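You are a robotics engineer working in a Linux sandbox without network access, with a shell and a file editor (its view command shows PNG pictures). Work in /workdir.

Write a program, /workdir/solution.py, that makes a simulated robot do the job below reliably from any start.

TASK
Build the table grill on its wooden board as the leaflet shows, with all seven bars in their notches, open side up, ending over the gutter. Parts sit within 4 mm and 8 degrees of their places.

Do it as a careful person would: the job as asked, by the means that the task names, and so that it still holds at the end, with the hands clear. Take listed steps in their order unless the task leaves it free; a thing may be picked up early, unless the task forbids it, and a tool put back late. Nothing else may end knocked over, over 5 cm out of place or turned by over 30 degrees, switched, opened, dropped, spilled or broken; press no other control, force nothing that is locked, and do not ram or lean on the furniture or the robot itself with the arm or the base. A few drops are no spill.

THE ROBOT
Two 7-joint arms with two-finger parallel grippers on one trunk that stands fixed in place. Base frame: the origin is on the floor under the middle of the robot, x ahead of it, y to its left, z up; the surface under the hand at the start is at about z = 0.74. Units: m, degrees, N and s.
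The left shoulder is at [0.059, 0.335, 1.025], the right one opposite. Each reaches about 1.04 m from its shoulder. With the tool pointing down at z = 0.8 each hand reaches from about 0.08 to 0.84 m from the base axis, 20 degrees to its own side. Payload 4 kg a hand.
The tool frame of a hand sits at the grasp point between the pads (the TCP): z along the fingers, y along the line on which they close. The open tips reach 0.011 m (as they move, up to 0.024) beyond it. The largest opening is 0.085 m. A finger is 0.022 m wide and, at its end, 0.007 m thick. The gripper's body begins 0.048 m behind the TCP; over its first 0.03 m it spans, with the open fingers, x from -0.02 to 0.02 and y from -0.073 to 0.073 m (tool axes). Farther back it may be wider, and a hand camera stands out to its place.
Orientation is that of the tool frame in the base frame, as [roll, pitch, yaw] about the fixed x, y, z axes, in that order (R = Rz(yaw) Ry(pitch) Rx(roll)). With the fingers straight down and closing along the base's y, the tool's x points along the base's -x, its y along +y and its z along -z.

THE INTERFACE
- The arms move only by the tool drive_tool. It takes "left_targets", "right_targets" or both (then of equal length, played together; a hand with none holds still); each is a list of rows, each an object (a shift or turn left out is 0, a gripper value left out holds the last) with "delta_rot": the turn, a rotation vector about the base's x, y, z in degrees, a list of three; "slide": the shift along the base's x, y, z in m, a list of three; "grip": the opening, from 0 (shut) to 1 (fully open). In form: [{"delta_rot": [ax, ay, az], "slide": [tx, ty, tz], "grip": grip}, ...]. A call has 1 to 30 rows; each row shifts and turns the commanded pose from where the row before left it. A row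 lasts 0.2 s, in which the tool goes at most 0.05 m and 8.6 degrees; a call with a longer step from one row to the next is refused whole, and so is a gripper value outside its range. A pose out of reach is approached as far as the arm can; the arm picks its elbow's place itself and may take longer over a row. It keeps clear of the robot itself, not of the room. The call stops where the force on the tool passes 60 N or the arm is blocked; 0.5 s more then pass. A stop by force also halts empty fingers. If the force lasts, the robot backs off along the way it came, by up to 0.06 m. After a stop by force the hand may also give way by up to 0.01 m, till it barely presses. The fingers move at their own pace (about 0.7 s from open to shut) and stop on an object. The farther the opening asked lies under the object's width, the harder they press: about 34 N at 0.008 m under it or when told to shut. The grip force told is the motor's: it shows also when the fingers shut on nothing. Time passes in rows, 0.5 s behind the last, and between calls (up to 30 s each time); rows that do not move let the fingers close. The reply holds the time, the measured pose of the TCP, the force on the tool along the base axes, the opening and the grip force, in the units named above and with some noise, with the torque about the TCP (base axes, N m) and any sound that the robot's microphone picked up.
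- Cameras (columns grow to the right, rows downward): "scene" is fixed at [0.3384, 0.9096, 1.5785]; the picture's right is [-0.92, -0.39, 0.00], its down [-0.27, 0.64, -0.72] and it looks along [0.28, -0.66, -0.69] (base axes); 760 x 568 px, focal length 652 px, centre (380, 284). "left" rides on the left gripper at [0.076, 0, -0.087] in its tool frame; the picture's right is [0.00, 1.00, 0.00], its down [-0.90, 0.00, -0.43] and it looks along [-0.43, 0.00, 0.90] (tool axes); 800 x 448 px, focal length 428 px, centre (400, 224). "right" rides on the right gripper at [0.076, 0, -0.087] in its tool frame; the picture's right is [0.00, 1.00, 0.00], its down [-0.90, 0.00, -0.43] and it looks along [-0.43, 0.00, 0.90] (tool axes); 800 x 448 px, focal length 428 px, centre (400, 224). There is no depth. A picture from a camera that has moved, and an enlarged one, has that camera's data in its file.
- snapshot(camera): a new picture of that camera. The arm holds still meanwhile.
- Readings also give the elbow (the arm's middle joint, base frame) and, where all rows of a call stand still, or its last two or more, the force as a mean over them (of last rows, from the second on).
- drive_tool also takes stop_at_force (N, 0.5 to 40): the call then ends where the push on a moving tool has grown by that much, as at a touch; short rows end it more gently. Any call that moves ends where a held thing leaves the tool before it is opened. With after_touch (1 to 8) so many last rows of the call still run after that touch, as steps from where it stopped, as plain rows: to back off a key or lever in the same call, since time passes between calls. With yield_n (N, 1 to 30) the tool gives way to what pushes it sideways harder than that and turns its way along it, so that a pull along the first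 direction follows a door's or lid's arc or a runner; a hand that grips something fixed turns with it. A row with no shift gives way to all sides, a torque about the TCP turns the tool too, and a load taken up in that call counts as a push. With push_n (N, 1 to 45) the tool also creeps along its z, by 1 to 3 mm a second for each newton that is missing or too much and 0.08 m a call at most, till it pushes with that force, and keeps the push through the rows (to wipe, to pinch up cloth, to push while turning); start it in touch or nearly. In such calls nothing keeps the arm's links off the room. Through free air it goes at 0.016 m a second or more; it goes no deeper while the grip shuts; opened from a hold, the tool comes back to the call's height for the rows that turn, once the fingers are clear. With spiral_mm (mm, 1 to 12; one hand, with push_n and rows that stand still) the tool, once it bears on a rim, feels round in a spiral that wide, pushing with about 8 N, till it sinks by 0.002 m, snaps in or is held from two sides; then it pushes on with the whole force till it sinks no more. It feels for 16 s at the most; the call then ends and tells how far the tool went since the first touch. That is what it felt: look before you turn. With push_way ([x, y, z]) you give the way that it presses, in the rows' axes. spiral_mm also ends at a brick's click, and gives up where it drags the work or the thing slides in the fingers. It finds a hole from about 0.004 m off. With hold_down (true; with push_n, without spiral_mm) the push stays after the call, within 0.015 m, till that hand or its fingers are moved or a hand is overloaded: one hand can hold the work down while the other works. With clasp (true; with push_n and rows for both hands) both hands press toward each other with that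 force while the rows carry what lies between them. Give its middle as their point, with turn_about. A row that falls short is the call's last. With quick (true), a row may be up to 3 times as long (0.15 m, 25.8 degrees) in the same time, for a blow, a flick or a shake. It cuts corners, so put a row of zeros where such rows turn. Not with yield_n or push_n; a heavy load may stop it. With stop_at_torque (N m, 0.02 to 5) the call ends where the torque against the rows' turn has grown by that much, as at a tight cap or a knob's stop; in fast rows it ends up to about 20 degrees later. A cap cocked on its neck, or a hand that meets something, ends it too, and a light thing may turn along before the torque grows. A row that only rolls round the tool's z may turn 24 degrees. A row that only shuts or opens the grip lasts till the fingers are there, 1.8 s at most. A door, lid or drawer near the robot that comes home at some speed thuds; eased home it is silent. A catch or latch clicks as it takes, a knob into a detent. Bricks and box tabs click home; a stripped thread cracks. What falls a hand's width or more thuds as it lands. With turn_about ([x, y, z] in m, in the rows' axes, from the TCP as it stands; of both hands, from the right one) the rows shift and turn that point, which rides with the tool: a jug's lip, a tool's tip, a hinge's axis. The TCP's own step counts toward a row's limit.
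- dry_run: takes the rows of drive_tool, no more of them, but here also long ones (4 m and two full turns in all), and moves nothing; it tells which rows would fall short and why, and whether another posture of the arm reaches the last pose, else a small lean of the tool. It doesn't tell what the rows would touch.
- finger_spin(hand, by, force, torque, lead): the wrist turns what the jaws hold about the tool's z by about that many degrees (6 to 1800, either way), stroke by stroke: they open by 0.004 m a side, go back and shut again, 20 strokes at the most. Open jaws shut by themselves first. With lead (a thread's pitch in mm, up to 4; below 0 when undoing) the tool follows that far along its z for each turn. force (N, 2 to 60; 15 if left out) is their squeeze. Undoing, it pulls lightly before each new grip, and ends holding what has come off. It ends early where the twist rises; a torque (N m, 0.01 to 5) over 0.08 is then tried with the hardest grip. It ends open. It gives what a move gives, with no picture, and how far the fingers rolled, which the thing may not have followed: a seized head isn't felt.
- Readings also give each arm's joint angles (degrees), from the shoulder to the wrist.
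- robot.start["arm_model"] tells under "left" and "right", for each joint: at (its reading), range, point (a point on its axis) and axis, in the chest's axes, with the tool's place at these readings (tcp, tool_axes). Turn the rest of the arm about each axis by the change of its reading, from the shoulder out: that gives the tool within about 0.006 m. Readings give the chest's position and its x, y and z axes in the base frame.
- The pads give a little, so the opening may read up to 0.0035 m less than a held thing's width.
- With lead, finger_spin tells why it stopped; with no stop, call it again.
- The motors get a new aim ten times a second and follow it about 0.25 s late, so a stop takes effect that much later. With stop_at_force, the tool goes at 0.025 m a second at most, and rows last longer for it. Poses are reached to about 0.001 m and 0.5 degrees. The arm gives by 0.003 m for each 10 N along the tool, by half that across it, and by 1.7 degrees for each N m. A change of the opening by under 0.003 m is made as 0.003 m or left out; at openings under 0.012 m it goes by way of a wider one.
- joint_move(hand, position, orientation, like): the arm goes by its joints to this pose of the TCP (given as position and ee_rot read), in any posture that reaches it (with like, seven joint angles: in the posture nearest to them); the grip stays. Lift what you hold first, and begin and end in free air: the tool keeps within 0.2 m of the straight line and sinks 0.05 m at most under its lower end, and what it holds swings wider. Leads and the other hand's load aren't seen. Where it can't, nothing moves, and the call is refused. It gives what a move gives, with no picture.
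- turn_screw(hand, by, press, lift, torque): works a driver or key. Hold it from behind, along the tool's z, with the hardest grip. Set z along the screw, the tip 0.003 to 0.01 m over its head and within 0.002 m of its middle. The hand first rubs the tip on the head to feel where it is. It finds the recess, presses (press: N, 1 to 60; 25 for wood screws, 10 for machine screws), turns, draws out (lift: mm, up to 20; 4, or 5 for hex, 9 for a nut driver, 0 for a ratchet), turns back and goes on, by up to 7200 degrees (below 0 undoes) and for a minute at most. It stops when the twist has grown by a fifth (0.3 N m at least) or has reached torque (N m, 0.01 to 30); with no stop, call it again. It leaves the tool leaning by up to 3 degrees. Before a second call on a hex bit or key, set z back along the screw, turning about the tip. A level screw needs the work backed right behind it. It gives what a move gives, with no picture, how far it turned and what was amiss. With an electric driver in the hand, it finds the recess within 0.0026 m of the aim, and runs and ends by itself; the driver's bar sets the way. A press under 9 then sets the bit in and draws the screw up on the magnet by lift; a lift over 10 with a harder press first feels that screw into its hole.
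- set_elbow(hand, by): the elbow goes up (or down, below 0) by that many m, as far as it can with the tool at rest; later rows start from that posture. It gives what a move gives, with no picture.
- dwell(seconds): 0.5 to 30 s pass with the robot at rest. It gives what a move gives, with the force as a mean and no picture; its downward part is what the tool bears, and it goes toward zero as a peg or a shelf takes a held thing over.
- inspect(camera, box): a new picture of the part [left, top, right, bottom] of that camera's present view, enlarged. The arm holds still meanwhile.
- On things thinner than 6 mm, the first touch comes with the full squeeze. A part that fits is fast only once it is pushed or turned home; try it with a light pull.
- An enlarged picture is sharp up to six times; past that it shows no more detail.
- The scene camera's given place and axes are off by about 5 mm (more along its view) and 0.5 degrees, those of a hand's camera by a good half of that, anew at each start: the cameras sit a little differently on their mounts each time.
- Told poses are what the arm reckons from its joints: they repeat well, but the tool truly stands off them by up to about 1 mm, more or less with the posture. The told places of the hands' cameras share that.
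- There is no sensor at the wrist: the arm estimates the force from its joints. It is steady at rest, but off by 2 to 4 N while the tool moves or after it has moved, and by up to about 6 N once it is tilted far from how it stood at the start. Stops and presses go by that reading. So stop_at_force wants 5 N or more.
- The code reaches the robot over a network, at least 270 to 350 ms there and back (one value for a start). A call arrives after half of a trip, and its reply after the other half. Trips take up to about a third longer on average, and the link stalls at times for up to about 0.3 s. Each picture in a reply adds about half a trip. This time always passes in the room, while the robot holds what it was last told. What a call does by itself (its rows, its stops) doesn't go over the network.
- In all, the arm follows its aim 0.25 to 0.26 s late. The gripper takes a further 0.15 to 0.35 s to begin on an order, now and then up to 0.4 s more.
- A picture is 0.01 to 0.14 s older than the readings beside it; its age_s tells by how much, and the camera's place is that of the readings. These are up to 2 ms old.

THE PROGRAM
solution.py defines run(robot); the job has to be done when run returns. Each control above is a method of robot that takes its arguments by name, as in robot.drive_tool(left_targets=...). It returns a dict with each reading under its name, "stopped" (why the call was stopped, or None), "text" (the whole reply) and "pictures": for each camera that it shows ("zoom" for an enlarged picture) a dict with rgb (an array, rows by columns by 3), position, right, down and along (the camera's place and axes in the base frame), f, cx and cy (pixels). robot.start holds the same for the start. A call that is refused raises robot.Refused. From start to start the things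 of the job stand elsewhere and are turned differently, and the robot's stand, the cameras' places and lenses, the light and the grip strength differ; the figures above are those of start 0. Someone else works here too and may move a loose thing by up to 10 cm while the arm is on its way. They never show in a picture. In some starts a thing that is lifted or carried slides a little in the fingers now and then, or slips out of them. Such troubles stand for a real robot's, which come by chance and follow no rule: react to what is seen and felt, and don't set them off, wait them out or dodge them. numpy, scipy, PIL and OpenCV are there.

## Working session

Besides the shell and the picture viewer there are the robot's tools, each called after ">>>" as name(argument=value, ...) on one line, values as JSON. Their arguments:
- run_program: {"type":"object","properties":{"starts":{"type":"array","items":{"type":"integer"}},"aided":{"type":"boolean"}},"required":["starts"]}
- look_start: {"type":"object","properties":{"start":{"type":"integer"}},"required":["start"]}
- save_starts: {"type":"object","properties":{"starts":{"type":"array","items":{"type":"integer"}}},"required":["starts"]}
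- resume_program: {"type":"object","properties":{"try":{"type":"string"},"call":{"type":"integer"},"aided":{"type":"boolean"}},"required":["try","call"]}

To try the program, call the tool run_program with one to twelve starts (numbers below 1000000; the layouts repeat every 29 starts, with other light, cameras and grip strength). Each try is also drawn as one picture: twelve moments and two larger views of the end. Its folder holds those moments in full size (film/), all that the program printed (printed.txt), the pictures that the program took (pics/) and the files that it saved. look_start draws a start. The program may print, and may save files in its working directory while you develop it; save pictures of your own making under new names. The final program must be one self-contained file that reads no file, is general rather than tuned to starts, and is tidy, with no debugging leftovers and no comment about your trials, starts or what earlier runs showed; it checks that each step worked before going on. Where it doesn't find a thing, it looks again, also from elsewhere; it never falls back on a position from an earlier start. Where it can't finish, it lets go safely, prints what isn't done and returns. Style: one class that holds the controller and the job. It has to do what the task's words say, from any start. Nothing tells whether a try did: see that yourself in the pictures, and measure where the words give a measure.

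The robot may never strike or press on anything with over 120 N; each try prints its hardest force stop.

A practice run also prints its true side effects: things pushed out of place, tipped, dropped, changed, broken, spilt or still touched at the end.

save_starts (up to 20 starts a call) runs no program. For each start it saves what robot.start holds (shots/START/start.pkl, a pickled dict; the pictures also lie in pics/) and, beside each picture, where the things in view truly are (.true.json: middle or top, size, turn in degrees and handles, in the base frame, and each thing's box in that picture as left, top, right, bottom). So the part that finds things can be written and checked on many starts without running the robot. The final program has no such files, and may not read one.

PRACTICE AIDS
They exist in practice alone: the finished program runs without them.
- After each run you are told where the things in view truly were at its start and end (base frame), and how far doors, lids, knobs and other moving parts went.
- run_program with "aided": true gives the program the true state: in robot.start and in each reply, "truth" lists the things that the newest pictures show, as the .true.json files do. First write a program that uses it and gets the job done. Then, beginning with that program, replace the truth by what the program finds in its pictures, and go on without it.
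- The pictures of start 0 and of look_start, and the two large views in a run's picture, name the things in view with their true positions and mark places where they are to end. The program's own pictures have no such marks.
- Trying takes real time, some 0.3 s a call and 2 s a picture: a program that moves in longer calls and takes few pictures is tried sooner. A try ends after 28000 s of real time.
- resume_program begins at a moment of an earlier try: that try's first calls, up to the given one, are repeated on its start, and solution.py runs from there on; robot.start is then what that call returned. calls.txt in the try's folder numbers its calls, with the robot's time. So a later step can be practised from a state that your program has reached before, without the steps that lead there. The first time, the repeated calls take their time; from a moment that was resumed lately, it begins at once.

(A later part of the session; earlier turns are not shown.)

```bash
cd /workdir; cat src/p2_vision.py src/p3_find.py
```

```text
# ---------------------------------------------------------------- fitting shapes to pictures

BINS = 12


def make_view(picture, eye):
    """A picture with its camera's pose, its gradients and the distances to its edges, by direction."""
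    smooth = cv2.GaussianBlur(picture["rgb"].astype(np.float32), (0, 0), 0.9)
    gx, gy = (cv2.Sobel(smooth, cv2.CV_32F, *order, scale=0.125) for order in ((1, 0), (0, 1)))
    xx, yy, xy = (gx * gx).mean(2), (gy * gy).mean(2), (gx * gy).mean(2)
    size, angle = np.sqrt(np.hypot(xx - yy, 2 * xy)), 0.5 * np.arctan2(2 * xy, xx - yy)
    faint = np.maximum(0.02 * (cv2.GaussianBlur(smooth.mean(2), (0, 0), 3) + 25), 2.5 * np.median(size))
    scaled = np.minimum(100 * size / faint, 20000)
    dx, dy = ((scaled * part(angle)).astype(np.int16) for part in (np.cos, np.sin))
    distances = np.empty((2, BINS) + size.shape, np.uint8)
    for strong, (low, high) in enumerate(((90, 140), (220, 300))):
        edges = cv2.Canny(dx, dy, low, high, L2gradient=True) > 0
        for k in range(BINS):
            along = np.abs((angle / np.pi * BINS - k + BINS / 2) % BINS - BINS / 2) < 1.2
            distance = cv2.distanceTransform((~(edges & along)).astype(np.uint8), cv2.DIST_L2, 3)
            distances[strong, k] = np.minimum(distance * 4, 255)
    distances[..., [0, -1], :] = distances[..., [0, -1]] = 255
    return SimpleNamespace(rgb=picture["rgb"], eye=eye, f=picture["f"], gx=gx, gy=gy, faint=faint,
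                           centre=np.array([picture["cx"], picture["cy"]]) - 0.5, distances=distances,
                           size=np.array(size.shape[::-1]), blockers=[])


def project(view, points):
    """The pixels of points that are given in the camera's frame."""
    return view.centre + view.f * points[..., :2] / np.maximum(points[..., 2:], 0.01)


def sample(image, pixels, mode=cv2.INTER_LINEAR):
    pixels = pixels.astype(np.float32)
    return cv2.remap(image, pixels[..., 0], pixels[..., 1], mode, borderMode=cv2.BORDER_REPLICATE)


def hidden(points, shape, pose):
    """Which points (camera frame) lie behind the shape at this pose (camera frame)."""
    back = inverse(pose)
    eye = back[:3, 3]
    rays = points @ back[:3, :3].T
    covered = np.zeros(len(points), bool)
    with np.errstate(divide="ignore", invalid="ignore"):
        a, b = (shape.low - eye) / rays, (shape.high - eye) / rays
        near = np.flatnonzero(np.minimum(a, b).max(1).clip(0) <= np.maximum(a, b).min(1).clip(None, 1))
        for planes in shape.planes if len(near) else ():
            slope = rays[near] @ planes[:, :3].T + 1e-12
            meet = -(planes[:, :3] @ eye + planes[:, 3]) / slope
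            covered[near] |= np.where(slope < 0, meet, 0).max(1) < np.where(slope > 0, meet, 1).min(1).clip(None, 1)
    return covered


def visible_edges(view, shape, pose, blockers):
    """The shape's edge points that show in the view, their normals in the picture and their weights.

    The shape's pose is in the camera's frame; blockers are (shape, pose in the base frame).
    """
    points = carry(pose, shape.points)
    facing = np.einsum("ijk,ik->ij", shape.normals @ pose[:3, :3].T, unit(points)) < 0
    outline = (facing[:, 0] != facing[:, 1]) & ~shape.hollow
    pixels = project(view, points)
    index = np.flatnonzero((outline | (facing.any(1) & ~shape.rounded)) & (points[:, 2] > 0.03)
                           & ((pixels > 4) & (pixels < view.size - 5)).all(1))
    lifted = carry(pose, shape.points[index] + 0.4 * MM * shape.outward[index])
    covered = hidden(lifted, shape, pose)
    for other, place in list(blockers) + view.blockers:
        covered |= hidden(lifted, other, inverse(view.eye) @ place)
    index = index[~covered]
    along = project(view, points[index] + MM * shape.tangents[index] @ pose[:3, :3].T) - pixels[index]
    length = np.linalg.norm(along, axis=1) * points[index, 2] / (view.f * MM)
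    weights = np.where(outline | shape.drawn, 1.0, np.where(shape.hollow, 0.25, 0.5))[index] * length.clip(0, 1)
    return index, unit(along)[:, ::-1] * (1, -1), weights


def linearise(term, x, free):
    """A term's visible edge points at the parameters x: where they show and how they move with x."""
    view, shape, place, blockers = term
    pose = place(x)
    index, normals, weights = visible_edges(view, shape, pose, blockers)
    points = carry(pose, shape.points[index])
    pixels = project(view, points)
    steps = np.eye(len(x))[free] * 1e-4
    slopes = np.stack([project(view, carry(place(x + step), shape.points[index])) - pixels for step in steps], -1) / 1e-4
    bins = np.round(np.arctan2(normals[:, 1], normals[:, 0]) / np.pi * BINS).astype(int) % BINS
    scale = view.f * MM / points[:, 2]
    noise = np.hypot(0.5, 0.15 * scale)
    shared = np.bincount(shape.edges[index], weights)[shape.edges[index]] * (0.1 + 0.06 * scale ** 2)
    return SimpleNamespace(view=view, pixels=pixels, normals=normals, slopes=slopes, bins=bins, scale=scale, noise=noise,
                           weights=weights, trust=weights / (4 * noise ** 2 + shared),
                           across=np.einsum("ij,ijk->ik", normals, slopes))


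def visible_lines(terms, x, free):
    return [edges for edges in (linearise(term, x, free) for term in terms) if len(edges.weights) >= 8]


def votes(lines):
    """Each edge point's share in fixing each of the parameters."""
    pull = np.concatenate([(edges.across * (edges.weights / edges.scale)[:, None]) ** 2 for edges in lines]) + 1e-15
    return np.split(pull / pull.sum(0), np.cumsum([len(edges.weights) for edges in lines])[:-1])


def edge_match(edges, pixels, pick=slice(None), blur=0.0):
    """How well (0 to 1) each of the picked edge points meets a picture's edge, were it at these pixels."""
    width, height = edges.view.size
    spots = np.rint(pixels).astype(np.int32)
    flat = (edges.bins[pick] * height + spots[..., 1].clip(0, height - 1)) * width + spots[..., 0].clip(0, width - 1)
    blur = max(blur, 1.1, 0.35 * edges.scale.mean())
    table = np.exp(-0.5 * (np.arange(256) / (4 * blur)) ** 2).astype(np.float32)
    table[255] = 0
    return sum(share * table[level.ravel()[flat]] for share, level in zip((0.6, 0.4), edges.view.distances))


def coarse_search(lines, offset, sigma):
    """The step of the parameters that brings most edge points onto edges, by ever narrower random trials."""
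    shares = [np.cumsum(share.mean(1)) for share in votes(lines)]
    picks = [np.searchsorted(share, np.arange(0.5, 400 * share[-1]) / 400) for share in shares]
    sway = np.sqrt(np.mean(np.concatenate([(edges.slopes * sigma / edges.scale[:, None, None]) ** 2 for edges in lines]).sum(1), axis=0))
    width = np.linalg.norm(sway)
    steps = np.vstack([np.zeros(len(sigma)), RANDOM.normal(size=(1500, len(sigma))) * sigma - offset])
    while True:
        width *= 0.55
        score = -0.004 * (((steps + offset) / sigma) ** 2).sum(1)
        for edges, pick in zip(lines, picks):
            moved = edges.pixels[pick] + (steps @ edges.slopes[pick].reshape(-1, len(sigma)).T).reshape(len(steps), len(pick), 2)
            score += edge_match(edges, moved, pick, 0.4 * width * edges.scale.mean()).sum(1) / 400
        best = steps[np.argsort(-score)[:40]]
        if width <= 0.7:
            return best[0]
        jump = np.minimum(0.5 * width / (sway + 1e-9), 0.6) * sigma
        noise = RANDOM.normal(size=(600, len(sigma))) * (RANDOM.random((600, len(sigma))) < 0.6)
        steps = np.vstack([best, np.repeat(best, 15, 0) + noise * jump])


def edge_offsets(edges):
    """For each edge point the distances (pixels) to the edges across it, and how clear each of them is."""
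    view = edges.view
    reach = np.arange(-7, 7.1, 0.5)
    line = edges.pixels[:, None] + reach[:, None] * edges.normals[:, None]
    along = edges.normals[:, None, ::-1] * (1, -1)
    gx, gy = (sum(sample(image, line + k * along) for k in (-1.5, 0, 1.5)) / 3 for image in (view.gx, view.gy))
    nx, ny = edges.normals[:, 0, None, None], edges.normals[:, 1, None, None]
    across, lengthwise = (np.sqrt((part ** 2).mean(2)) for part in (gx * nx + gy * ny, gx * ny - gy * nx))
    before, here, after = across[:, :-2], across[:, 1:-1], across[:, 2:]
    peak = (here > before) & (here >= after) & (here > 2 * lengthwise[:, 1:-1])
    strength = (here / sample(view.faint, line[:, 1:-1])) ** 2
    offsets = reach[1:-1] + np.where(peak, 0.25 * (before - after) / np.minimum(before - 2 * here + after, -1e-9), 0)
    return offsets, peak * strength / (strength + 3)


def fit(terms, sigma, search=True, start=None):
    """The parameters (about 0, with these standard deviations) at which the shapes fit their pictures best.

    A term is (view, shape, function from the parameters to the shape's pose in the camera's frame, blockers).
    """
    free = np.flatnonzero(sigma)
    x, prior = np.zeros(len(sigma)) if start is None else start.copy(), sigma[free]
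    for stage in ("coarse", "coarse", "fine", "fine")[0 if search else 2:]:
        lines = visible_lines(terms, x, free)
        if not lines:
            break
        if stage == "coarse":
            x[free] += coarse_search(lines, x[free], prior)
            continue
        offsets, clear = map(np.concatenate, zip(*map(edge_offsets, lines)))
        slopes, noise, trust = map(np.concatenate, zip(*((edges.across, edges.noise, edges.trust) for edges in lines)))
        step = np.zeros(len(free))
        for slack in (2.0, 1.6, 1.3, 1.0, 1.0, 1.0):
            gaps = offsets - (slopes @ step)[:, None]
            belief = clear * np.exp(-0.5 * (gaps / (slack * noise[:, None])) ** 2)
            belief *= (trust / (belief.sum(1) + 0.15))[:, None]
            system = slopes.T * belief.sum(1) @ slopes + np.diag(prior ** -2)
            step = np.linalg.solve(system, slopes.T @ (belief * offsets).sum(1) - x[free] / prior ** 2)
        x[free] += step
    return x


def rate(terms, x, sigma):
    """The share of the terms' edges that meet edges of the pictures, and that share for the worst held parameter."""
    lines = visible_lines(terms, x, np.flatnonzero(sigma))
    if not lines:
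        return 0.0, 0.0
    shares = sum(edge_match(edges, edges.pixels) @ share for edges, share in zip(lines, votes(lines)))
    return shares.mean(), shares.min()


def fit_pose(views, shape, pose, sigma, blockers=(), pivot=None, search=True):
    """Fits a shape's pose; sigma holds along and about the axes of the frame pivot (else the shape's own)."""
    pivot = pose if pivot is None else pivot
    rest = inverse(pivot) @ pose
    terms = [(view, shape, lambda x, seen=inverse(view.eye) @ pivot: seen @ twist(x) @ rest, blockers)
             for view in views]
    x = fit(terms, sigma, search)
    quality, weakest = rate(terms, x, sigma)
    return SimpleNamespace(pose=pivot @ twist(x) @ rest, quality=quality, weakest=weakest, step=x)


def fit_on_grill(views, bases, shape, pose, sigmas, pivot, blockers, held):
    """Fits a part together with the errors of a near and a far view, which the grill's bases reveal.

    A held part rides with the first view. Of the ever wider sigmas, a wider one counts only if it fits clearly
    better. Gives the part's pose, and the first view's error as a pose.
    """
    centres = [frame(pivot[:3, 3]), views[1].eye]

    def error(x, k):
        return centres[k] @ twist(x[6 + 6 * k:12 + 6 * k]) @ inverse(centres[k])

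    def part(x):
        return (error(x, 0) if held else LEVEL) @ pivot @ twist(x[:6]) @ inverse(pivot) @ pose

    def seen(x, k):
        return inverse(error(x, k) @ views[k].eye)

    errors = np.r_[np.zeros(6), spread(1.3, 1.3, 0.8, 0.25, 0.25, 0.3), spread(1.5, 1.5, 1.5, 0.35, 0.35, 0.35), 1.5 * MM]
    near, far = (errors * (np.arange(19) // 6 == k) for k in (1, 2))
    grill = [[(view, base, lambda x, k=k, place=place: seen(x, k) @ place,
               [(shape, pose)] + [other for other in blockers if other[1] is not place]) for base, place in bases]
             for k, view in enumerate(views)]
    own = [(view, shape, lambda x, k=k: shift(z=k * x[18]) @ seen(x, k) @ part(x), blockers) for k, view in enumerate(views)]
    start, best = fit(grill[1], far, True, fit(grill[0], near)), None
    sigmas = [np.r_[sigma, np.zeros(13)] for sigma in sigmas]
    for sigma in sigmas:
        x = fit(grill[0] + grill[1] + own, sigma + errors, False, fit(own, sigma, True, start))
        quality, weakest = rate(own, x, sigmas[0])
        if best is None or quality > best.quality + 0.2:
            best = SimpleNamespace(pose=part(x), quality=quality, weakest=weakest, step=x, error=error(x, 0),
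                                   far_error=error(x, 1), base_quality=rate(grill[1], x, far)[0])
    return best


# ---------------------------------------------------------------- finding things on the table

CELL, LAYER = 0.002, 0.004
GRID_X, GRID_Y = np.arange(0.26, 1.1, CELL), np.arange(-0.74, 0.82, CELL)
STEEL, WARM, ODD, WHITE = range(BINS, BINS + 4)
COLOURS = dict(board=WARM, pan=ODD, leaflet=WHITE, ember=ODD, gutter=ODD, full_rack=ODD, rail=STEEL, bar=STEEL, leg=STEEL)
RESTS = dict(leg=[LEVEL, LYING], bar=[LEVEL, ON_SIDE, UPSIDE_DOWN, turn("x", 56)], gutter=[LEVEL, ON_SIDE, UPSIDE_DOWN],
             rail=[ON_SIDE])


def ramp(value, low, high):
    return np.clip((value - low) / (high - low), 0, 1)


def colour_maps(view):
    """For each pixel how like steel it is, how much warmer than the table, how unlike the table and how white."""
    smooth = cv2.GaussianBlur(view.rgb.astype(np.float32), (0, 0), 1.0)
    warmth, light = np.log((smooth[..., 0] + 14) / (smooth[..., 2] + 14)), smooth[..., 1]
    wood = (light > np.median(light)) & (warmth > 0.2)
    warmth, light = (image / np.median(image[wood] if wood.any() else image) for image in (warmth, light))
    grey, warm = ramp(warmth, 0.75, 0.45), ramp(warmth, 1.25, 1.6)
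    narrow = ramp(light / cv2.morphologyEx(light + 0.02, cv2.MORPH_CLOSE, np.ones((35, 35), np.uint8)), 0.75, 0.45)
    return [np.maximum(grey, narrow * (1 - warm)), warm, np.max([grey, warm, ramp(light, 0.75, 0.5)], 0),
            grey * ramp(light, 0.6, 0.9)]


def clue_maps(view):
    """The view's nearness to edges (by direction, less what clutter gives) and its colours."""
    nearness = np.exp(-0.5 * (np.arange(256, dtype=np.float32) / 8) ** 2)
    edges = 0.4 * nearness[view.distances[0]] + 0.6 * nearness[view.distances[1]]
    maps = [np.clip(image - 0.5 * cv2.blur(image, (61, 61)), 0, 1) for image in edges] + colour_maps(view)
    return (255 * np.array(maps)).astype(np.uint8)


def uncovered(view, blockers):
    """Which of the view's pixels show none of these shapes."""
    clear = np.ones(view.rgb.shape[:2], np.uint8)
    for shape, pose in view.blockers + blockers:
        for piece in shape.pieces:
            points = carry(inverse(view.eye) @ pose, piece)
            if points[:, 2].min() > 0.02:
                cv2.fillConvexPoly(clear, cv2.convexHull(project(view, points).astype(np.int32)), 0)
    clear[[0, -1]] = clear[:, [0, -1]] = 0
    return cv2.erode(clear, np.ones((5, 5), np.uint8))


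def clues_at(layers, height):
    """The views' clues, brought to the level plane at this height and averaged: [kind of clue, x, y]."""
    total = np.zeros((BINS + 4, len(GRID_X), len(GRID_Y)), np.uint16)
    seen = np.zeros(total.shape[1:], np.float32)
    angles = np.arange(BINS) * np.pi / BINS
    for view, maps, clear in layers:
        back = inverse(view.eye)
        points = carry(back, np.stack(np.broadcast_arrays(GRID_X[::8, None], GRID_Y[::8], height), -1))
        rough = project(view, points)
        inside = np.argwhere(((rough > -40) & (rough < view.size + 40)).all(-1))
        if not len(inside):
            continue
        area = tuple(slice(8 * low, 8 * high + 1) for low, high in zip(inside.min(0), inside.max(0)))
        points = carry(back, np.stack(np.broadcast_arrays(GRID_X[area[0], None], GRID_Y[area[1]], height), -1))
        column, row = np.moveaxis(np.rint(project(view, points)).clip(0, view.size - 1).astype(np.int32), -1, 0)
        weight = clear[row, column]
        flat, slope = row * view.size[0] + column, (points[::8, ::8, :2] / points[::8, ::8, 2:]).astype(np.float32)
        for k, way in enumerate(np.c_[-np.sin(angles), np.cos(angles), 0 * angles] @ back[:3, :3].T):
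            along = way[:2] - slope * way[2]
            bins = np.rint(np.arctan2(-along[..., 0], along[..., 1]) / np.pi * BINS).astype(np.int32) % BINS
            bins = cv2.resize(bins, flat.shape[::-1], interpolation=cv2.INTER_NEAREST)
            total[(k,) + area] += maps.ravel()[bins * clear.size + flat] * weight
        total[(slice(BINS, None),) + area] += maps[BINS:, row, column] * weight
        seen[area] += weight
    return (total / (seen + 0.3)).astype(np.uint8)


def resting(kind, axes):
    """The shape's pose when it lies on the table's origin with these axes."""
    return shift(z=TABLE - carry(axes, SHAPES[kind].hull)[:, 2].min()) @ axes


def template(shape, pose):
    """What the shape shows from above: points on its edges with their directions, and points on its top."""
    eye = frame((0, 0, 3), DOWN)
    above = SimpleNamespace(eye=eye, f=1000, centre=np.zeros(2) + 500, size=np.zeros(2) + 1000, blockers=[])
    index, _, weights = visible_edges(above, shape, inverse(eye) @ pose, [])
    ceiling = carry(pose, shape.hull)[:, 2].min() + 0.085
    low = carry(pose, shape.points[index])[:, 2] < ceiling
    index, weights = index[low], weights[low]
    ways = shape.tangents[index] @ pose[:3, :3].T
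    angles = np.arctan2(-ways[:, 0], ways[:, 1])
    bins = np.rint(angles / np.pi * BINS).astype(int) % BINS
    chance = weights ** 2 / np.sqrt(np.bincount(bins, weights ** 2)[bins] + 10)
    pick = np.searchsorted(np.cumsum(chance), (np.arange(72) + 0.5) / 72 * chance.sum())
    inner = carry(pose, shape.inner)
    top = inner[~hidden(carry(inverse(eye), inner + 3 * MM * UP), shape, inverse(eye) @ pose)
                & (inner[:, 2] < ceiling)]
    return carry(pose, shape.points[index[pick]]), angles[pick], top[:24]


def candidates(clues, kind, pose, yaws, area):
    """The poses, turned and shifted over the area, at which the clues speak most for the thing, with their scores."""
    points, angles, top = template(SHAPES[kind], pose)
    margin = int(np.linalg.norm(np.vstack([points, top])[:, :2], axis=1).max() / CELL) + 2
    best, best_yaw = (np.zeros(area.shape, np.float32) for _ in range(2))

    def gather(spots, channels, yaw):
        total = np.zeros(np.add(best.shape, 2 * margin), np.uint16)
        for (i, j), z, channel in zip(margin - np.rint(carry(turn("z", yaw), spots)[:, :2] / CELL).astype(int),
                                      spots[:, 2], channels):
            total[i:i + len(GRID_X), j:j + len(GRID_Y)] += clues(round((z - TABLE) / LAYER))[channel]
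        return total[margin:-margin, margin:-margin] / np.float32(255 * len(spots))

    for yaw in yaws:
        score = gather(points, np.rint((angles / np.pi + yaw / 180) * BINS).astype(int) % BINS, yaw)
        if kind in COLOURS:
            score *= 0.04 + gather(top, [COLOURS[kind]] * len(top), yaw)
        best_yaw[score > best] = yaw
        np.maximum(best, score, out=best)
    peaks = np.argwhere((best == cv2.dilate(best, np.ones((7, 7), np.uint8))) & (best > 0.06) & area)
    peaks = peaks[np.argsort(-best[tuple(peaks.T)])[:80]]
    return [(best[i, j], shift(GRID_X[i], GRID_Y[j]) @ turn("z", best_yaw[i, j]) @ pose) for i, j in peaks]


def table_area(views):
    """Which cells of the grid lie on the table: the hull of the largest patch of bare wood."""
    layers = [(view, 255 - view.clues, uncovered(view, [])) for view in views]
    bare = cv2.morphologyEx((clues_at(layers, TABLE)[ODD] > 140).astype(np.uint8), cv2.MORPH_OPEN, np.ones((3, 3)))
    patches = cv2.findContours(cv2.dilate(bare, np.ones((7, 7))), cv2.RETR_EXTERNAL, cv2.CHAIN_APPROX_SIMPLE)[0]
    area = np.zeros(bare.shape, np.uint8)
    if patches:
        cv2.fillConvexPoly(area, cv2.convexHull(max(patches, key=cv2.contourArea)), 1)
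    return cv2.erode(area, np.ones((7, 7))) > 0


def yaws_for(kind, axes):
    if kind == "leg":
        return [0] if axes is LEVEL else range(0, 180, 10)
    if kind == "leaflet":
        return range(-135, -44, 2)
    return range(0, 360 if kind == "pan" or axes is ON_SIDE else 180, 3)


def thing_at(kind, pose, score=1.0):
    return SimpleNamespace(kind=kind, pose=pose, score=score, seat=None, fetched=False)


def outlines(things):
    return [(SHAPES[thing.kind], thing.pose) for thing in things]


def find(views, wanted, known, area, height=0.0):
    """Up to wanted[kind] things of each kind that rest this high over the area, clear of all other things."""
    layers = [(view, view.clues, uncovered(view, outlines(known))) for view in views]
    clues = lru_cache(None)(lambda level: clues_at(layers, TABLE + LAYER * level))
    queue = [(-score, 0, kind, pose, score) for kind in wanted if wanted[kind]
             for axes in RESTS.get(kind, [LEVEL])[:2 if kind == "leg" else 1]
             for score, pose in candidates(clues, kind, shift(z=height) @ resting(kind, axes), yaws_for(kind, axes), area)]
    found = []
    while queue:
        queue.sort(key=lambda entry: -entry[0])
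        rank, fitted, kind, pose, score = queue.pop()
        if sum(thing.kind == kind for thing in found) == wanted[kind] or -rank < 0.07:
            continue
        if any(gap(SOLIDS[kind], pose, SOLIDS[thing.kind], thing.pose, 0) < (-1.2 if fitted else -2.5) * MM
               for thing in known + found):
            continue
        if fitted:
            found.append(thing_at(kind, pose, -rank))
        else:
            result = fit_pose(views, SHAPES[kind], pose, spread(3, 3, yaw=2), outlines(known + found), frame(pose[:3, 3]))
            queue.append((-score * ramp(result.quality, 0.2, 0.55), 1, kind, result.pose, score))
    return found
```

```bash
cd /workdir; cat src/p4_arms.py
```

```text
# ---------------------------------------------------------------- the arms' reach

SIDE = dict(left=1, right=-1)
OTHER = dict(left="right", right="left")
SHOULDER = {hand: np.array([0.059, 0.335 * side, 1.025]) for hand, side in SIDE.items()}
UPPER_ARM, FOREARM, WRIST, SPAN = 0.4208, 0.3143, 0.3095, 0.722
DOWN = np.diag([-1.0, 1.0, -1.0])
MOUNT = frame((0.076, 0, -0.087), np.array([(0, 1, 0), (-0.903, 0, -0.42964), (-0.42964, 0, 0.903)]).T)


def wrist_of(hand, poses):
    """Where the wrist stands, seen from the shoulder."""
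    return poses[..., :3, 3] - WRIST * poses[..., :3, 2] - SHOULDER[hand]


def yaw_of(hand, poses):
    """The yaw in the middle of the last joint's range, and how far the tool is turned from it."""
    x, z = poses[..., :3, 0], poses[..., :3, 2]
    level = x + x[..., 2:] / (1.0001 - z[..., 2:]) * z
    wrist = wrist_of(hand, poses)
    middle = np.degrees(np.arctan2(wrist[..., 1], wrist[..., 0])) - 20 * SIDE[hand] + 180
    return middle, (np.degrees(np.arctan2(-level[..., 1], -level[..., 0])) - middle + 180) % 360 - 180


def strain(hand, poses):
    """How near tool poses are to the arm's limits: about 0 at ease, about 1 near one, infinite beyond."""
    wrist = wrist_of(hand, poses)
    span, way = np.linalg.norm(wrist, axis=-1, keepdims=True), unit(wrist)
    along = (UPPER_ARM ** 2 - FOREARM ** 2 + span ** 2) / (2 * span)
    elbow = along * way + np.sqrt(np.maximum(UPPER_ARM ** 2 - along ** 2, 0)) * unit(UP - way[..., 2:] * way)
    bend = np.degrees(np.arccos((unit(wrist - elbow) * poses[..., :3, 2]).sum(-1).clip(-1, 1)))
    shoulder = np.degrees(np.arctan2((elbow[..., :2] * unit(wrist[..., :2])).sum(-1), elbow[..., 2]))
    lean = np.degrees(np.arccos(-poses[..., 2, 2].clip(-1, 1)))
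    across = -SIDE[hand] * poses[..., 1, 3]
    shares = np.array([(span[..., 0] - 0.68) / (SPAN - 0.68), (bend - 95) / 18, (35 - bend) / 22, (25 - shoulder) / 18,
                       lean / 62, (np.abs(yaw_of(hand, poses)[1]) - 90) / 58, across / 0.2]).clip(0)
    return np.where(shares.max(0) > 1, np.inf, (shares ** 2).sum(0))


def to_posture(hand, pose, last_joint=0.0):
    """A tool pose as its position, its lean (two angles) and its yaw, counted as the last joint turns."""
    way = pose[:3, 2]
    lean = unit((way[1], -way[0], 0)) * np.degrees(np.arccos(np.clip(-way[2], -1, 1)))
    middle, yaw = yaw_of(hand, pose)
    return np.r_[pose[:3, 3], lean[:2], middle + yaw + 360 * np.round((-SIDE[hand] * last_joint - yaw) / 360)]


def from_posture(posture):
    return twist(np.r_[posture[:3], np.radians(posture[3:5]), 0]) @ turn("z", posture[5]) @ frame(axes=DOWN)


def between(start, end, step=0.04, angle=7.0):
    """The poses of a straight move between two postures, from the first step to the end."""
    way = end - start
    count = int(np.ceil(max(np.linalg.norm(way[:3]) / step, np.linalg.norm(way[3:]) / angle, 1e-6)))
    return [from_posture(start + way * k / count) for k in range(1, count + 1)]


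def within_reach(hand, pose):
    """The pose, drawn level towards the shoulder as far as the arm needs."""
    wrist = wrist_of(hand, pose)
    excess = np.linalg.norm(wrist[:2]) - np.sqrt(SPAN ** 2 - wrist[2] ** 2)
    return shift(*-max(excess, 0) * unit(wrist[:2])) @ pose


def aimed(eye, target, side):
    """The tool pose that points the hand's camera from eye at target, with the camera on this side of the hand."""
    along = unit(np.subtract(target, eye))
    right = unit(np.cross(along, side))
    return frame(eye, np.c_[right, np.cross(along, right), along]) @ inverse(MOUNT)


SIGHTS = np.array([aimed((0, 0, 0), turn("yz", (slant, bearing))[:3, :3] @ -UP, turn("z", side)[:3, 0]) for slant in (0, 12, 24, 36)
                   for bearing in range(0, 360, 30 if slant else 360) for side in range(0, 360, 20)])


def viewpoint(hand, target, distance, way, near):
    """An easy tool pose, turned much as the pose near, whose camera looks at the target about along this way."""
    poses, along = SIGHTS.copy(), (SIGHTS @ MOUNT)[:, :3, 2]
    poses[:, :3, 3] += target - distance * along
    costs = (np.minimum(strain(hand, poses), 9 + 30 * np.linalg.norm(wrist_of(hand, poses), axis=1))
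             + 30 * (1 - along @ unit(way)) + np.abs(yaw_of(hand, poses)[1] - yaw_of(hand, near)[1]) / 100)
    return poses[np.argmin(costs)]


def rows_along(start, poses):
    return [dict(slide=(b[:3, 3] - a[:3, 3]).tolist(), delta_rot=rotation_between(a, b).tolist())
            for a, b in zip([start] + poses, poses)]


# ---------------------------------------------------------------- grasps

def site(point, width, bites, cost=0.0, roll=0, tilts=range(-60, 61, 10)):
    """A place to grip (mm) from above, or from a side turned by roll; bites are how far the tips pass it."""
    return SimpleNamespace(pose=shift(*np.multiply(point, MM)) @ turn("x", roll) @ frame(axes=DOWN), width=width,
                           bites=bites, cost=cost, tilts=tilts)


SLIGHT = range(-40, 41, 20)
SITES = dict(
    leg=[site((0, 0, 8), 19, (14, 7)),
         site((0, 0, 10), 19, (4, 2, 0.5), 0.5, tilts=(-55, -50, -45, -40, -35, 35, 40, 45, 50, 55))]
    + [site((0, 0, z), 19, (7.5, 5, 3), 0.5 + z / 15, tilts=(-90, 90)) for z in (0, 3, 14)]
    + [site((x, 0, 0), 64, (5.5,), abs(x) / 8, 90, (0,)) for x in (0, -4, 4, -8, 8)],
    pan=[site((x, y, z), 3, (24, 16), cost + abs(x) / 25) for x in (0, -20, 20) for y, z, cost in ((-78.7, 44, 0), (78.7, 74, 0.3))],
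    ember=[site((x, y, 18), 3, (11, 6), abs(x) / 40) for x in (0, -20, 20) for y in (-40.5, 40.5)],
    gutter=[site((x, y, 15), 2.5, (9, 6, 3), abs(x) / 50) for x in (0, -20, 20, -45, 45) for y in (-11.75, 11.75)]
    + [site((x, 0, 10), width, (bite, 2), abs(x) / 50, roll, SLIGHT) for x in (0, -45, 45)
       for roll, width, bite in ((0, 26, 7), (90, 20, 11), (-90, 20, 11), (180, 26, 7))],
    rail=[site((x, 0, 22), 4, (12, 6, 0), (x / 50) ** 2) for x in (0, -16.5, 16.5, -33, 33, -49.5, 49.5, -82.5, 82.5)]
    + [site((x, 0, 17.5), 35, (0.6,), (x / 50) ** 2, roll, (0,)) for x in (-16.5, 16.5, -49.5, 49.5) for roll in (-90, 90)],
    bar=[site((x, 0, 11), 16, (5.5, 3.5, 1.5, -0.5), (x / 40) ** 2) for x in (0, -12, 12, -24, 24, -36, 36)]
    + [site((x, 0, 8), 16, (6.5, 3.5, 1), (x / 40) ** 2, roll, SLIGHT) for x in (0, -24, 24, -45, 45) for roll in (-90, 90, 180)])
SYMMETRIES = {kind: np.array([LEVEL, turn("z", 180)]) for kind in SITES}
SYMMETRIES.update(pan=np.array([LEVEL]),
                  leg=np.array([end @ turn("z", yaw) for end in (LEVEL, UPSIDE_DOWN) for yaw in range(0, 360, 15)]))
ROLLS = np.array([0, -7, 7, -12, 12, -17, 17, -22, 22, -27, 27])
MEETINGS = np.array([shift(x, y, z) @ turn("zyx", (yaw, lean, roll)) for x in (0.45, 0.58) for y in (0, -0.1, 0.1)
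                     for z in (0.96, 1.04) for yaw in (0, -30, 30) for lean in (0, -25) for roll in (0, -15, 15)])


@lru_cache(None)
def grasps_of(kind):
    """The ways to hold a part: the tool's poses in the part's frame, with their widths and costs.

    A hand may also come with a roll, to which the pads then turn the part; rolls holds these turns.
    """
    ways = [(spot, spot.pose @ turn("z", flip) @ turn("y", tilt) @ shift(z=(bite - tip_reach(spot.width)) * MM), rank)
            for spot in SITES[kind] for flip in ((0,) if kind == "leg" else (0, 180)) for tilt in spot.tilts
            for rank, bite in enumerate(spot.bites)]
    turns = np.array([turn("x", roll) for roll in ROLLS[:dict(leg=1, pan=1, rail=3).get(kind)]])
    pivots = [shift(z=0.008) if kind == "rail" else spot.pose for spot, _, _ in ways]
    return SimpleNamespace(poses=np.array([pose for _, pose, _ in ways]), widths=[spot.width for spot, _, _ in ways],
                           costs=np.array([spot.cost + 0.25 * rank for spot, _, rank in ways]),
                           rolls=np.array([pivot @ turns @ inverse(pivot) for pivot in pivots]))


def room_for(pose, opening, things, most=0.012):
    """How far a hand at this pose and opening (mm) stays from the things."""
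    return min([most] + [gap(gripper_shape(round(opening)), pose, SOLIDS[thing.kind], thing.pose, most) for thing in things])


def lowest(shape, poses):
    return (poses[..., 2, :3] @ shape.hull.T).min(-1) + poses[..., 2, 3]


def crowding(pose, width, spares, part, things):
    """The cost of a hand's nearness to things when it stands open round the part, and the best opening (mm)."""
    best = np.inf, None
    for rank, opening in enumerate(np.add(width, spares)):
        if (0.4 * rank < best[0] and min(lowest(gripper_shape(round(each)), pose) for each in (width, opening)) > TABLE + MM
                and room_for(pose, opening, [part], MM) > 0.5 * MM):
            room = room_for(pose, opening, things)
            cost = 0.4 * rank + 2 * ramp(room, 0.008, 0) ** 2 + 6 * ramp(room, 0, -MM)
            if room > -MM and cost < best[0]:
                best = cost, opening
    return best


def options(hand, kind, tools, parts, costs, spares, things):
    """One end of a move. For each grasp it holds a floor under its cost, and finds its easiest tool pose when asked."""
    grasps = grasps_of(kind)
    costs = costs + np.maximum(strain(hand, tools), strain(hand, shift(z=0.02) @ tools)) + grasps.costs[:, None] / 2
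    costs[np.abs(tools[..., 2, 1]) > 0.47] = np.inf
    things = [thing for thing in things if min(np.linalg.norm((parts - thing.pose)[:, :2, 3], axis=1)) < 0.55]

    @lru_cache(None)
    def best(g):
        way = SimpleNamespace(cost=np.inf)
        for k in np.argsort(costs[g]):
            if costs[g, k] >= way.cost:
                break
            extra, opening = crowding(tools[g, k], grasps.widths[g], spares, thing_at(kind, parts[k]), things)
            if costs[g, k] + extra < way.cost:
                way = SimpleNamespace(cost=costs[g, k] + extra, hand=hand, tool=tools[g, k], pose=parts[k], opening=opening,
                                      width=grasps.widths[g], held=inverse(grasps.poses[g]))
        return way

    return SimpleNamespace(hand=hand, floors=costs.min(1), best=best)


def ways_to_take(hand, part, things, whim=0.0):
    """A hand's options to take the part; whim is a random cost, to come upon other ways after a failure."""
    grasps, turns = grasps_of(part.kind), SYMMETRIES[part.kind]
    aligned = (part.pose @ turns[None, :, None] @ grasps.rolls[:, None]).reshape(len(grasps.poses), -1, 4, 4)
    costs = np.tile(0.2 * np.abs(ROLLS[:grasps.rolls.shape[1]]), len(turns)) + whim * RANDOM.random((len(aligned), 1))
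    costs[lowest(SOLIDS[part.kind], aligned) < lowest(SOLIDS[part.kind], part.pose) - 0.002] = np.inf
    return options(hand, part.kind, aligned @ grasps.poses[:, None], np.array([part.pose] * aligned.shape[1]), costs,
                   (20, 13, 8, 5), things)


def ways_to_put(hand, kind, places, things):
    """A hand's options to bring a part to one of the places (cost, pose)."""
    ends = np.array([pose @ symmetry for _, pose in places for symmetry in SYMMETRIES[kind]])
    costs = np.repeat([cost for cost, _ in places], len(SYMMETRIES[kind]))
    return options(hand, kind, ends @ grasps_of(kind).poses[:, None], ends, costs, (12, 7, 4), things)


def plan_carry(takes, puts, bound):
    """The easiest move with one hand, if it costs less than bound."""
    plan, floors = None, takes.floors + puts.floors
    for g in np.argsort(floors):
        if floors[g] >= bound:
            break
        if puts.best(g).cost + takes.floors[g] < bound and puts.best(g).cost + takes.best(g).cost < bound:
            bound = takes.best(g).cost + puts.best(g).cost
            plan = SimpleNamespace(cost=bound, take=takes.best(g), put=puts.best(g), meeting=None)
    return plan


def meeting_for(kind, take, put, things):
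    """The cost and the part's pose at which one hand best gives it to the other."""
    a, b = inverse(take.held), inverse(put.held)
    if gap(gripper_shape(round(take.width + 12)), a, gripper_shape(round(put.width + 24)), b, 0.012) < 0.012:
        return np.inf, None
    across = unit(carry(a, -WRIST * UP) - carry(b, -WRIST * UP)) * SIDE[take.hand]
    ahead = unit(np.cross(a[:3, 2] + b[:3, 2], across))
    poses = MEETINGS @ inverse(frame((a + b)[:3, 3] / 2, np.c_[ahead, across, np.cross(ahead, across)]))
    costs = strain(take.hand, poses @ a) + strain(put.hand, poses @ b) + 3 * poses[:, 2, 3]
    for k in np.argsort(costs)[:20]:
        if (min(room_for(poses[k] @ hold, 50, things, 0.04) for hold in (a, b)) >= 0.04
                and all(gap(SOLIDS[kind], poses[k], SOLIDS[thing.kind], thing.pose, 0.04) >= 0.04 for thing in things)):
            return costs[k], poses[k]
    return np.inf, None


def plan_handover(kind, takes, puts, things, bound):
    """The easiest move in which one hand takes a long part and the other puts it, if it costs less than bound."""
    holds, plan = grasps_of(kind).poses, None
    givers, takers = (np.flatnonzero(np.isfinite(ways.floors)) for ways in (takes, puts))
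    floors = takes.floors[givers, None] + puts.floors[takers] + 3
    for back, least in ((-0.015, 0.045), (0.05, 0.08), (0.11, 0.125), (0.25, 0.2)):
        points = holds[:, :3, 3] - back * holds[:, :3, 2]
        floors[np.linalg.norm(points[givers, None] - points[takers], axis=-1) < least] = np.inf
    tries = 0
    for k in np.argsort(floors, None):
        if floors.flat[k] >= bound or tries == 200:
            break
        put = puts.best(takers[k % len(takers)])
        take = takes.best(givers[k // len(takers)]) if put.cost < bound else put
        if take.cost + put.cost + 3 < bound:
            tries += 1
            cost, meeting = meeting_for(kind, take, put, things)
            if take.cost + put.cost + cost < bound:
                bound = take.cost + put.cost + cost
                plan = SimpleNamespace(cost=bound, take=take, put=put, meeting=meeting)
    return plan


def plan_move(part, puts, things, bound, whim=0.0):
    """The easiest way to bring a part to where puts (each hand's options) lead, if it costs less than bound."""
    takes, plan = [ways_to_take(hand, part, things, whim) for hand in HANDS], None
    for take, put in zip(takes, puts):
        plan = plan_carry(take, put, plan.cost if plan else bound) or plan
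    if part.kind in ("gutter", "rail", "bar"):
        for take, put in zip(takes, puts[::-1]):
            plan = plan_handover(part.kind, take, put, things, plan.cost - 2 if plan else bound) or plan
    if plan:
        plan.part = part
    return plan


def free_spots(part, things, area):
    """Places at which the part could lie on the table with room around it, the nearest first."""
    shape = SOLIDS[part.kind]
    rest = max([LEVEL] + RESTS.get(part.kind, []), key=lambda axes: max(
        (part.pose @ symmetry)[2, :3] @ axes[2, :3] for symmetry in SYMMETRIES[part.kind]))
    taken = (~area).astype(np.uint8)
    for thing in things:
        cells = (carry(thing.pose, SOLIDS[thing.kind].hull)[:, 1::-1] - (GRID_Y[0], GRID_X[0])) / CELL
        cv2.fillConvexPoly(taken, cv2.convexHull(np.rint(cells).astype(np.int32)), 1)
    room = CELL * cv2.distanceTransform(1 - taken, cv2.DIST_L2, 3)
    cells = np.argwhere(room[::5, ::5] > 0.025) * 5
    cells = cells[(GRID_X[cells[:, 0]] < 0.76) & (np.abs(GRID_Y[cells[:, 1]]) < 0.66)]
    spots = []
    for yaw in range(0, 180 if rest[2, 1] == 0 and part.kind != "pan" else 360, 15):
        pose = turn("z", yaw) @ resting(part.kind, rest)
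        body = np.unique(np.rint(carry(pose, shape.probes)[:, :2] / (3 * CELL)).astype(int), axis=0) * 3
        under = (cells[:, None] + body).clip(0, np.subtract(room.shape, 1))
        least = room[under[..., 0], under[..., 1]].min(1)
        for (i, j), margin in zip(cells[least > 0.016], least[least > 0.016]):
            spot = shift(GRID_X[i], GRID_Y[j]) @ pose
            spots.append((np.linalg.norm((spot - part.pose)[:2, 3]) + 8 * max(0.045 - margin, 0) + max(spot[0, 3] - 0.62, 0), spot))
    chosen = []
    for _, spot in sorted(spots, key=lambda entry: entry[0]):
        if all(np.linalg.norm((spot - other)[:2, 3]) + 0.1 * np.linalg.norm((spot - other)[:2, :3]) > 0.1 for other in chosen):
            chosen.append(spot)
            yield spot
```

```bash
cd /workdir; sed -n 1,290p src/p5_job.py
```

```text
# ---------------------------------------------------------------- the job

STEPS = dict(leg=4, pan=1, ember=1, gutter=1, rail=2, bar=7)
SEATS = dict(leg=[shift(x * MM, y * MM, 0.044) for x, y in HOLES], pan=[shift(z=0.064)], ember=[shift(z=0.003)],
             gutter=[shift(0, -0.0946, 0.027)], rail=[shift(0, y, 0.03) for y in (0.048, -0.048)],
             bar=[shift(x * MM, -0.009, 0.056) @ turn("z", 90) for x in NOTCHES])
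ENTRY = dict(leg=0.012, pan=0.012, ember=0.005, gutter=0.012, rail=0.012, bar=0.009)
PLAY = dict(leg=(1, 1), pan=(1.5, 1.5), ember=(2, 2), gutter=(3, 1), rail=(1.5, 1), bar=(0, 1.5))
ENDS = dict(leg=box(0, 0, 0, 0, -32, 0), pan=box(-105, 105, -60, 60, 0, 0), ember=box(-85, 85, -42, 42, 0, 0),
            gutter=box(-111, 111, -13, 13, 0, 0), rail=box(-123, 123, 0, 0, 8, 8), bar=box(-60, 60, -4, 4, 0, 0))
ENDS = {kind: points * MM for kind, points in ENDS.items()}


class Trouble(Exception):
    """A step did not work as planned."""


class GrillBuilder:
    """Drives the two arms and builds the grill."""

    def __init__(self, robot):
        self.robot, self.state = robot, robot.start
        self.mounts = {hand: MOUNT for hand in HANDS}
        self.things, self.area = [], None
        self.parked, self.hold, self.setbacks = set(), None, 0

    # ------------------------------------------------------------ moving

    def tool(self, hand):
        angles = self.state[hand + "_ee_rot"]
        return frame(self.state[hand + "_position"], Rotation.from_euler("xyz", angles, degrees=True).as_matrix())

    def opening(self, hand):
        return self.state[hand + "_opening"] / MM

    def posture(self, hand):
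        return to_posture(hand, self.tool(hand), self.state[hand + "_joint angles"][6])

    def drive(self, paths, opening=None, **options):
        """Leads the hands through their poses. With options that ask for a stop at a touch, tells if it came."""
        rows = {hand: rows_along(self.tool(hand), path) for hand, path in paths.items()}
        count = max(map(len, rows.values())) + 1
        for own in rows.values():
            own += [dict(slide=[0, 0, 0]) for _ in range(count - len(own))]
            if opening is not None:
                own[0]["grip"] = min(opening / 85, 1)
        for first in range(0, count, 30):
            self.state = self.robot.drive_tool(**{hand + "_targets": own[first:first + 30] for hand, own in rows.items()},
                                               **options)
            if self.state["stopped"] and not options:
                raise Trouble(self.state["stopped"])
            if self.state["stopped"]:
                return True
        return False

    def off(self, hand, goal):
        """How far the tool is from a pose: in mm, with a degree counted as 2 mm."""
        here = self.tool(hand)
        return max(np.linalg.norm((goal - here)[:3, 3]) / MM, 2 * np.linalg.norm(rotation_between(here, goal)))

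    def move(self, hand, goal, step=0.02, opening=None, **options):
        """A straight move."""
        return self.drive({hand: between(self.posture(hand), to_posture(hand, goal), step, 5.0)}, opening, **options)

    def settle(self, hand, goal):
        """Takes out what is left between the tool and a near pose, as far as the arm's fineness allows."""
        for _ in range(3):
            here = self.tool(hand)
            slide, spin = (goal - here)[:3, 3], rotation_between(here, goal)
            slide, spin = slide * (np.abs(slide) > (0.55 * MM, 0.55 * MM, 0.8 * MM)), spin * (np.abs(spin) > 0.4)
            if not slide.any() and not spin.any():
                break
            self.move(hand, frame(here[:3, 3] + slide, twist(np.r_[slide, spin * DEG])[:3, :3] @ here[:3, :3]), 0.005)
        if self.off(hand, goal) > 4:
            raise Trouble(f"the {hand} hand does not get to its place")

    def stroke(self, hand, height, step, **options):
        """Goes straight up or down to this height."""
        return self.move(hand, shift(z=height - self.tool(hand)[2, 3]) @ self.tool(hand), step, **options)

    def grip(self, hand, opening):
        self.drive({hand: []}, opening)

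    def route(self, hand, goal, opening=None, hold=None):
        """The lowest way up, across and down that keeps the hand, and what it holds, clear of all things."""
        start, end = self.posture(hand), to_posture(hand, goal)
        obstacles = self.others(hold and hold.part)
        shapes = [(gripper_shape(round(each)), LEVEL) for each in {self.opening(hand), opening} - {None}]
        shapes += [(SOLIDS[hold.part.kind], hold.held)] if hold else []
        for height in np.arange(min(start[2], end[2]), 1.3, 0.015):
            a, b = (np.r_[ends[:2], max(height, ends[2]), ends[3:]] for ends in (start, end))
            across = [within_reach(hand, pose) for pose in between(a, b, 0.035, 7.0)]
            if all(lowest(shape, pose @ held) > TABLE + 0.025
                   and all(gap(shape, pose @ held, SOLIDS[thing.kind], thing.pose, 0.025) >= 0.025 for thing in obstacles)
                   for pose in [from_posture(a)] + across for shape, held in shapes):
                break
        up, down = ([within_reach(hand, pose) for pose in between(*ends, 0.025)] if abs(ends[0][2] - ends[1][2]) > MM else []
                    for ends in ((start, a), (b, end)))
        return up + across + down

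    def travel(self, hand, goal, opening=None, hold=None):
        """Goes to a pose over everything on the table, with the part that the hand holds."""
        self.parked.discard(hand)
        goal = within_reach(hand, goal)
        for _ in range(3):
            self.drive({hand: self.route(hand, goal, opening, hold)}, opening)
            self.raise_elbow(hand)
            if self.off(hand, goal) < 6:
                return
        raise Trouble(f"the {hand} hand does not get to its place")

    def raise_elbow(self, hand):
        """Brings an elbow that has wandered to one side back to the top."""
        way = unit(wrist_of(hand, self.tool(hand)))
        elbow = self.state[hand + "_elbow"] - SHOULDER[hand]
        elbow -= (elbow @ way) * way
        if np.linalg.norm(elbow) > 0.1 and unit(elbow) @ unit(UP - way[2] * way) < np.cos(35 * DEG):
            self.state = self.robot.set_elbow(hand=hand, by=0.2)

    def park(self, hand):
        """Takes the hand aside, to where its camera watches the grill."""
        if hand not in self.parked:
            middle, side = self.one("board").pose[:3, 3], SIDE[hand]
            eye = (max(middle[0] - 0.1, 0.52), side * max(0.38, side * middle[1] + 0.45), TABLE + 0.46)
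            self.travel(hand, aimed(eye, middle + 0.08 * UP, (0, side, 0)), 85)
            self.parked.add(hand)

    # ------------------------------------------------------------ looking

    def view_of(self, hand, picture):
        view = make_view(picture, self.tool(hand) @ self.mounts[hand])
        view.hand, view.tool, view.opening = hand, self.tool(hand), self.opening(hand)
        view.blockers = [(gripper_shape(round(self.opening(each)), each != hand), self.tool(each)) for each in HANDS]
        return view

    def look(self, hand):
        return self.view_of(hand, self.robot.snapshot(camera=hand)["pictures"][hand])

    def watch(self, hand):
        """An enlarged view of the grill from the parked hand."""
        return self.view_of(hand, self.robot.inspect(camera=hand, box=[200, 112, 600, 336])["pictures"]["zoom"])

    def one(self, kind):
        return next((thing for thing in self.things if thing.kind == kind), None)

    def others(self, *things):
        return [other for other in self.things if all(other is not thing for thing in things)]

    def fit_fingers(self, views):
        """Finds how each camera sits on its hand, from where it sees the finger pads."""
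        for hand in HANDS:
            pads = LEVEL
            for search in (True, False):
                terms = [(view, shape, lambda x, seen=inverse(MOUNT) @ pads: seen @ twist(x), [(cover, view.tool @ pads)])
                         for view in views if view.hand == hand for shape, cover in [pads_shape(round(view.opening, 1))]]
                bare = [(SimpleNamespace(**{**vars(view), "blockers": [], "eye": view.tool @ MOUNT}), *rest)
                        for view, *rest in terms]
                pads = pads @ twist(fit(bare, spread(4, 3, 4, 0.2, 0.15, 0.2), search))
            self.mounts[hand] = inverse(pads) @ MOUNT
        for view in views:
            view.eye = view.tool @ self.mounts[view.hand]

    def fit_skews(self, views, things):
        """Turns each camera about its fingertips until all views agree on where these things are."""
        def skew(x, hand):
            first = 3 * HANDS.index(hand)
            return twist(np.r_[0, 0, 0, x[first:first + 3]])

        def place(x, k):
            return things[k].pose @ twist((x[6 + 3 * k], x[7 + 3 * k], 0, 0, 0, x[8 + 3 * k]))

        terms = [(view, SHAPES[thing.kind],
                  lambda x, view=view, k=k: inverse(view.tool @ skew(x, view.hand) @ self.mounts[view.hand]) @ place(x, k),
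                  outlines(self.others(thing))) for view in views for k, thing in enumerate(things)]
        x = fit(terms, np.r_[np.full(6, 0.4 * DEG), np.tile((2 * MM, 2 * MM, DEG), len(things))], False)
        for hand in HANDS:
            self.mounts[hand] = skew(x, hand) @ self.mounts[hand]
        for view in views:
            view.eye = view.tool @ self.mounts[view.hand]

    def tour(self):
        """Pictures of the whole table from above, from other places after each setback."""
        views = []
        self.parked.clear()
        back, aside = ((0, 0), (0, 0), (0.05, 0.09), (0.05, -0.09))[self.setbacks % 4]
        for far, left, right in ((0, 0.42, -0.14), (1, 0.42, -0.12), (1, 0.14, -0.42), (0, 0.14, -0.42)):
            x, lean = (0.72, -32) if far else (0.59, 0)
            goals = {hand: from_posture(np.array((x - back, y + aside, 1.055, 0, lean, 180)))
                     for hand, y in zip(HANDS, (left, right))}
            self.drive({hand: self.route(hand, goal, 85) for hand, goal in goals.items()}, 85)
            for hand in HANDS:
                self.raise_elbow(hand)
            views += [self.look(hand) for hand in HANDS]
        return views

    def refit(self, views, thing, sigma, search=True):
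        """Fits a thing again near its known pose; sigma holds along and about the base's axes."""
        return fit_pose(views, SHAPES[thing.kind], thing.pose, sigma, outlines(self.others(thing)),
                        frame(middle_of(thing.kind, thing.pose)), search)

    def survey(self):
        """Finds the grill as far as it is built, and all the things that lie around it."""
        views, first = [], self.area is None
        if first:
            views = [self.view_of(hand, self.robot.start["pictures"][hand]) for hand in HANDS]
            self.drive({hand: [] for hand in HANDS}, 20)
            narrow = [self.look(hand) for hand in HANDS]
        views += self.tour()
        if first:
            self.fit_fingers(views + narrow)
        for view in views:
            view.clues = clue_maps(view)
        if first:
            self.area = table_area(views)
        self.things = self.grill()
        self.find_grill(views)
        for kinds in (("pan", "leaflet"), ("ember", "gutter", "block", "full_rack" if self.lacking("rail") else "rack"),
                      ("rail", "bar", "leg")):
            self.things += find(views, {kind: self.lacking(kind) for kind in kinds}, self.things, self.area)
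            self.find_racked_rails(views)
        for thing in self.others(*self.grill()):
            thing.pose = self.refit(views, thing, spread(1.5, 1.5, yaw=0.7), False).pose

    def lacking(self, kind):
        return STEPS.get(kind, 1) - sum(thing.kind == kind for thing in self.things)

    def find_grill(self, views):
        """Checks that the grill stands where it stood, or else finds it by its board or its pan."""
        base = self.one("pan") or self.one("board")
        seen = base and self.refit(views, base, spread(3, 3, yaw=1.5))
        if not seen or seen.quality < 0.4:
            kind, height = ("pan", base.pose[2, 3] - TABLE) if self.one("pan") else ("board", 0.0)
            found = find(views, {kind: 1}, [], self.area, height)
            if not found:
                raise Trouble(f"the grill's {kind} is not to be seen")
            seen = found[0]
            if kind == "board" and seen.pose[0, 1] < 0:
                seen.pose = seen.pose @ turn("z", 180)
        if not base:
            self.things = [seen]
            self.fit_skews(views, self.things)
            seen.pose = self.refit(views, seen, spread(1.5, 1.5, yaw=0.7), False).pose
            return
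        motion = seen.pose @ inverse(base.pose)
        for thing in self.things:
            thing.pose = motion @ thing.pose

    def find_racked_rails(self, views):
        rack = self.one("full_rack")
        if rack:
            rack.kind = "rack"
            rails = [thing_at("rail", rack.pose @ shift(0, y, 0.008)) for y in (0.024, -0.024)]
            for rail in rails:
                seen = fit_pose(views, SHAPES["rail"], rail.pose, spread(3, 1, yaw=0.4), outlines(self.things))
                rail.pose, rail.score = seen.pose, seen.quality
            rails.sort(key=lambda rail: -rail.score)
            self.things += [rail for rail in rails[:self.lacking("rail")] if rail.score > max(0.3, 0.6 * rails[0].score)]

    # ------------------------------------------------------------ the grill

    def base_for(self, kind):
        return self.one("board" if kind in ("leg", "pan") else "pan")

    def seat_pose(self, kind, seat):
        return self.base_for(kind).pose @ SEATS[kind][seat]

    def grill(self):
        return [thing for thing in self.things if thing.kind == "board" or thing.seat is not None]

    def gauge(self, hand, part, sigma, pivot, held):
        """Measures a part against the grill with both cameras, and puts the grill where this hand finds it."""
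        views = [self.look(hand), self.watch(OTHER[hand])]
        bases = outlines(thing for thing in self.grill() if thing.kind in ("board", "pan") and thing is not part)
        seen = fit_on_grill(views, bases, SHAPES[part.kind], part.pose, sigma, pivot, outlines(self.others(part)), held)
        if seen.base_quality < 0.3:
            raise Trouble("the grill is not where it was")
        back = inverse(seen.error)
        level = frame(carry(back, pivot[:3, 3]) * (1, 1, 0)) @ turn("z", heading(back)) @ frame(-pivot[:3, 3] * (1, 1, 0))
        for thing in self.grill():
            thing.pose = level @ thing.pose
        seen.pose, seen.rest = level @ seen.pose, back @ inverse(level)
        return seen

    def loose(self, kind=None):
        return [thing for thing in self.things if thing.kind in STEPS and thing.seat is None and kind in (None, thing.kind)]

    def next_seat(self, kind):
        """The first free seat for this kind; for the legs the farthest one."""
```

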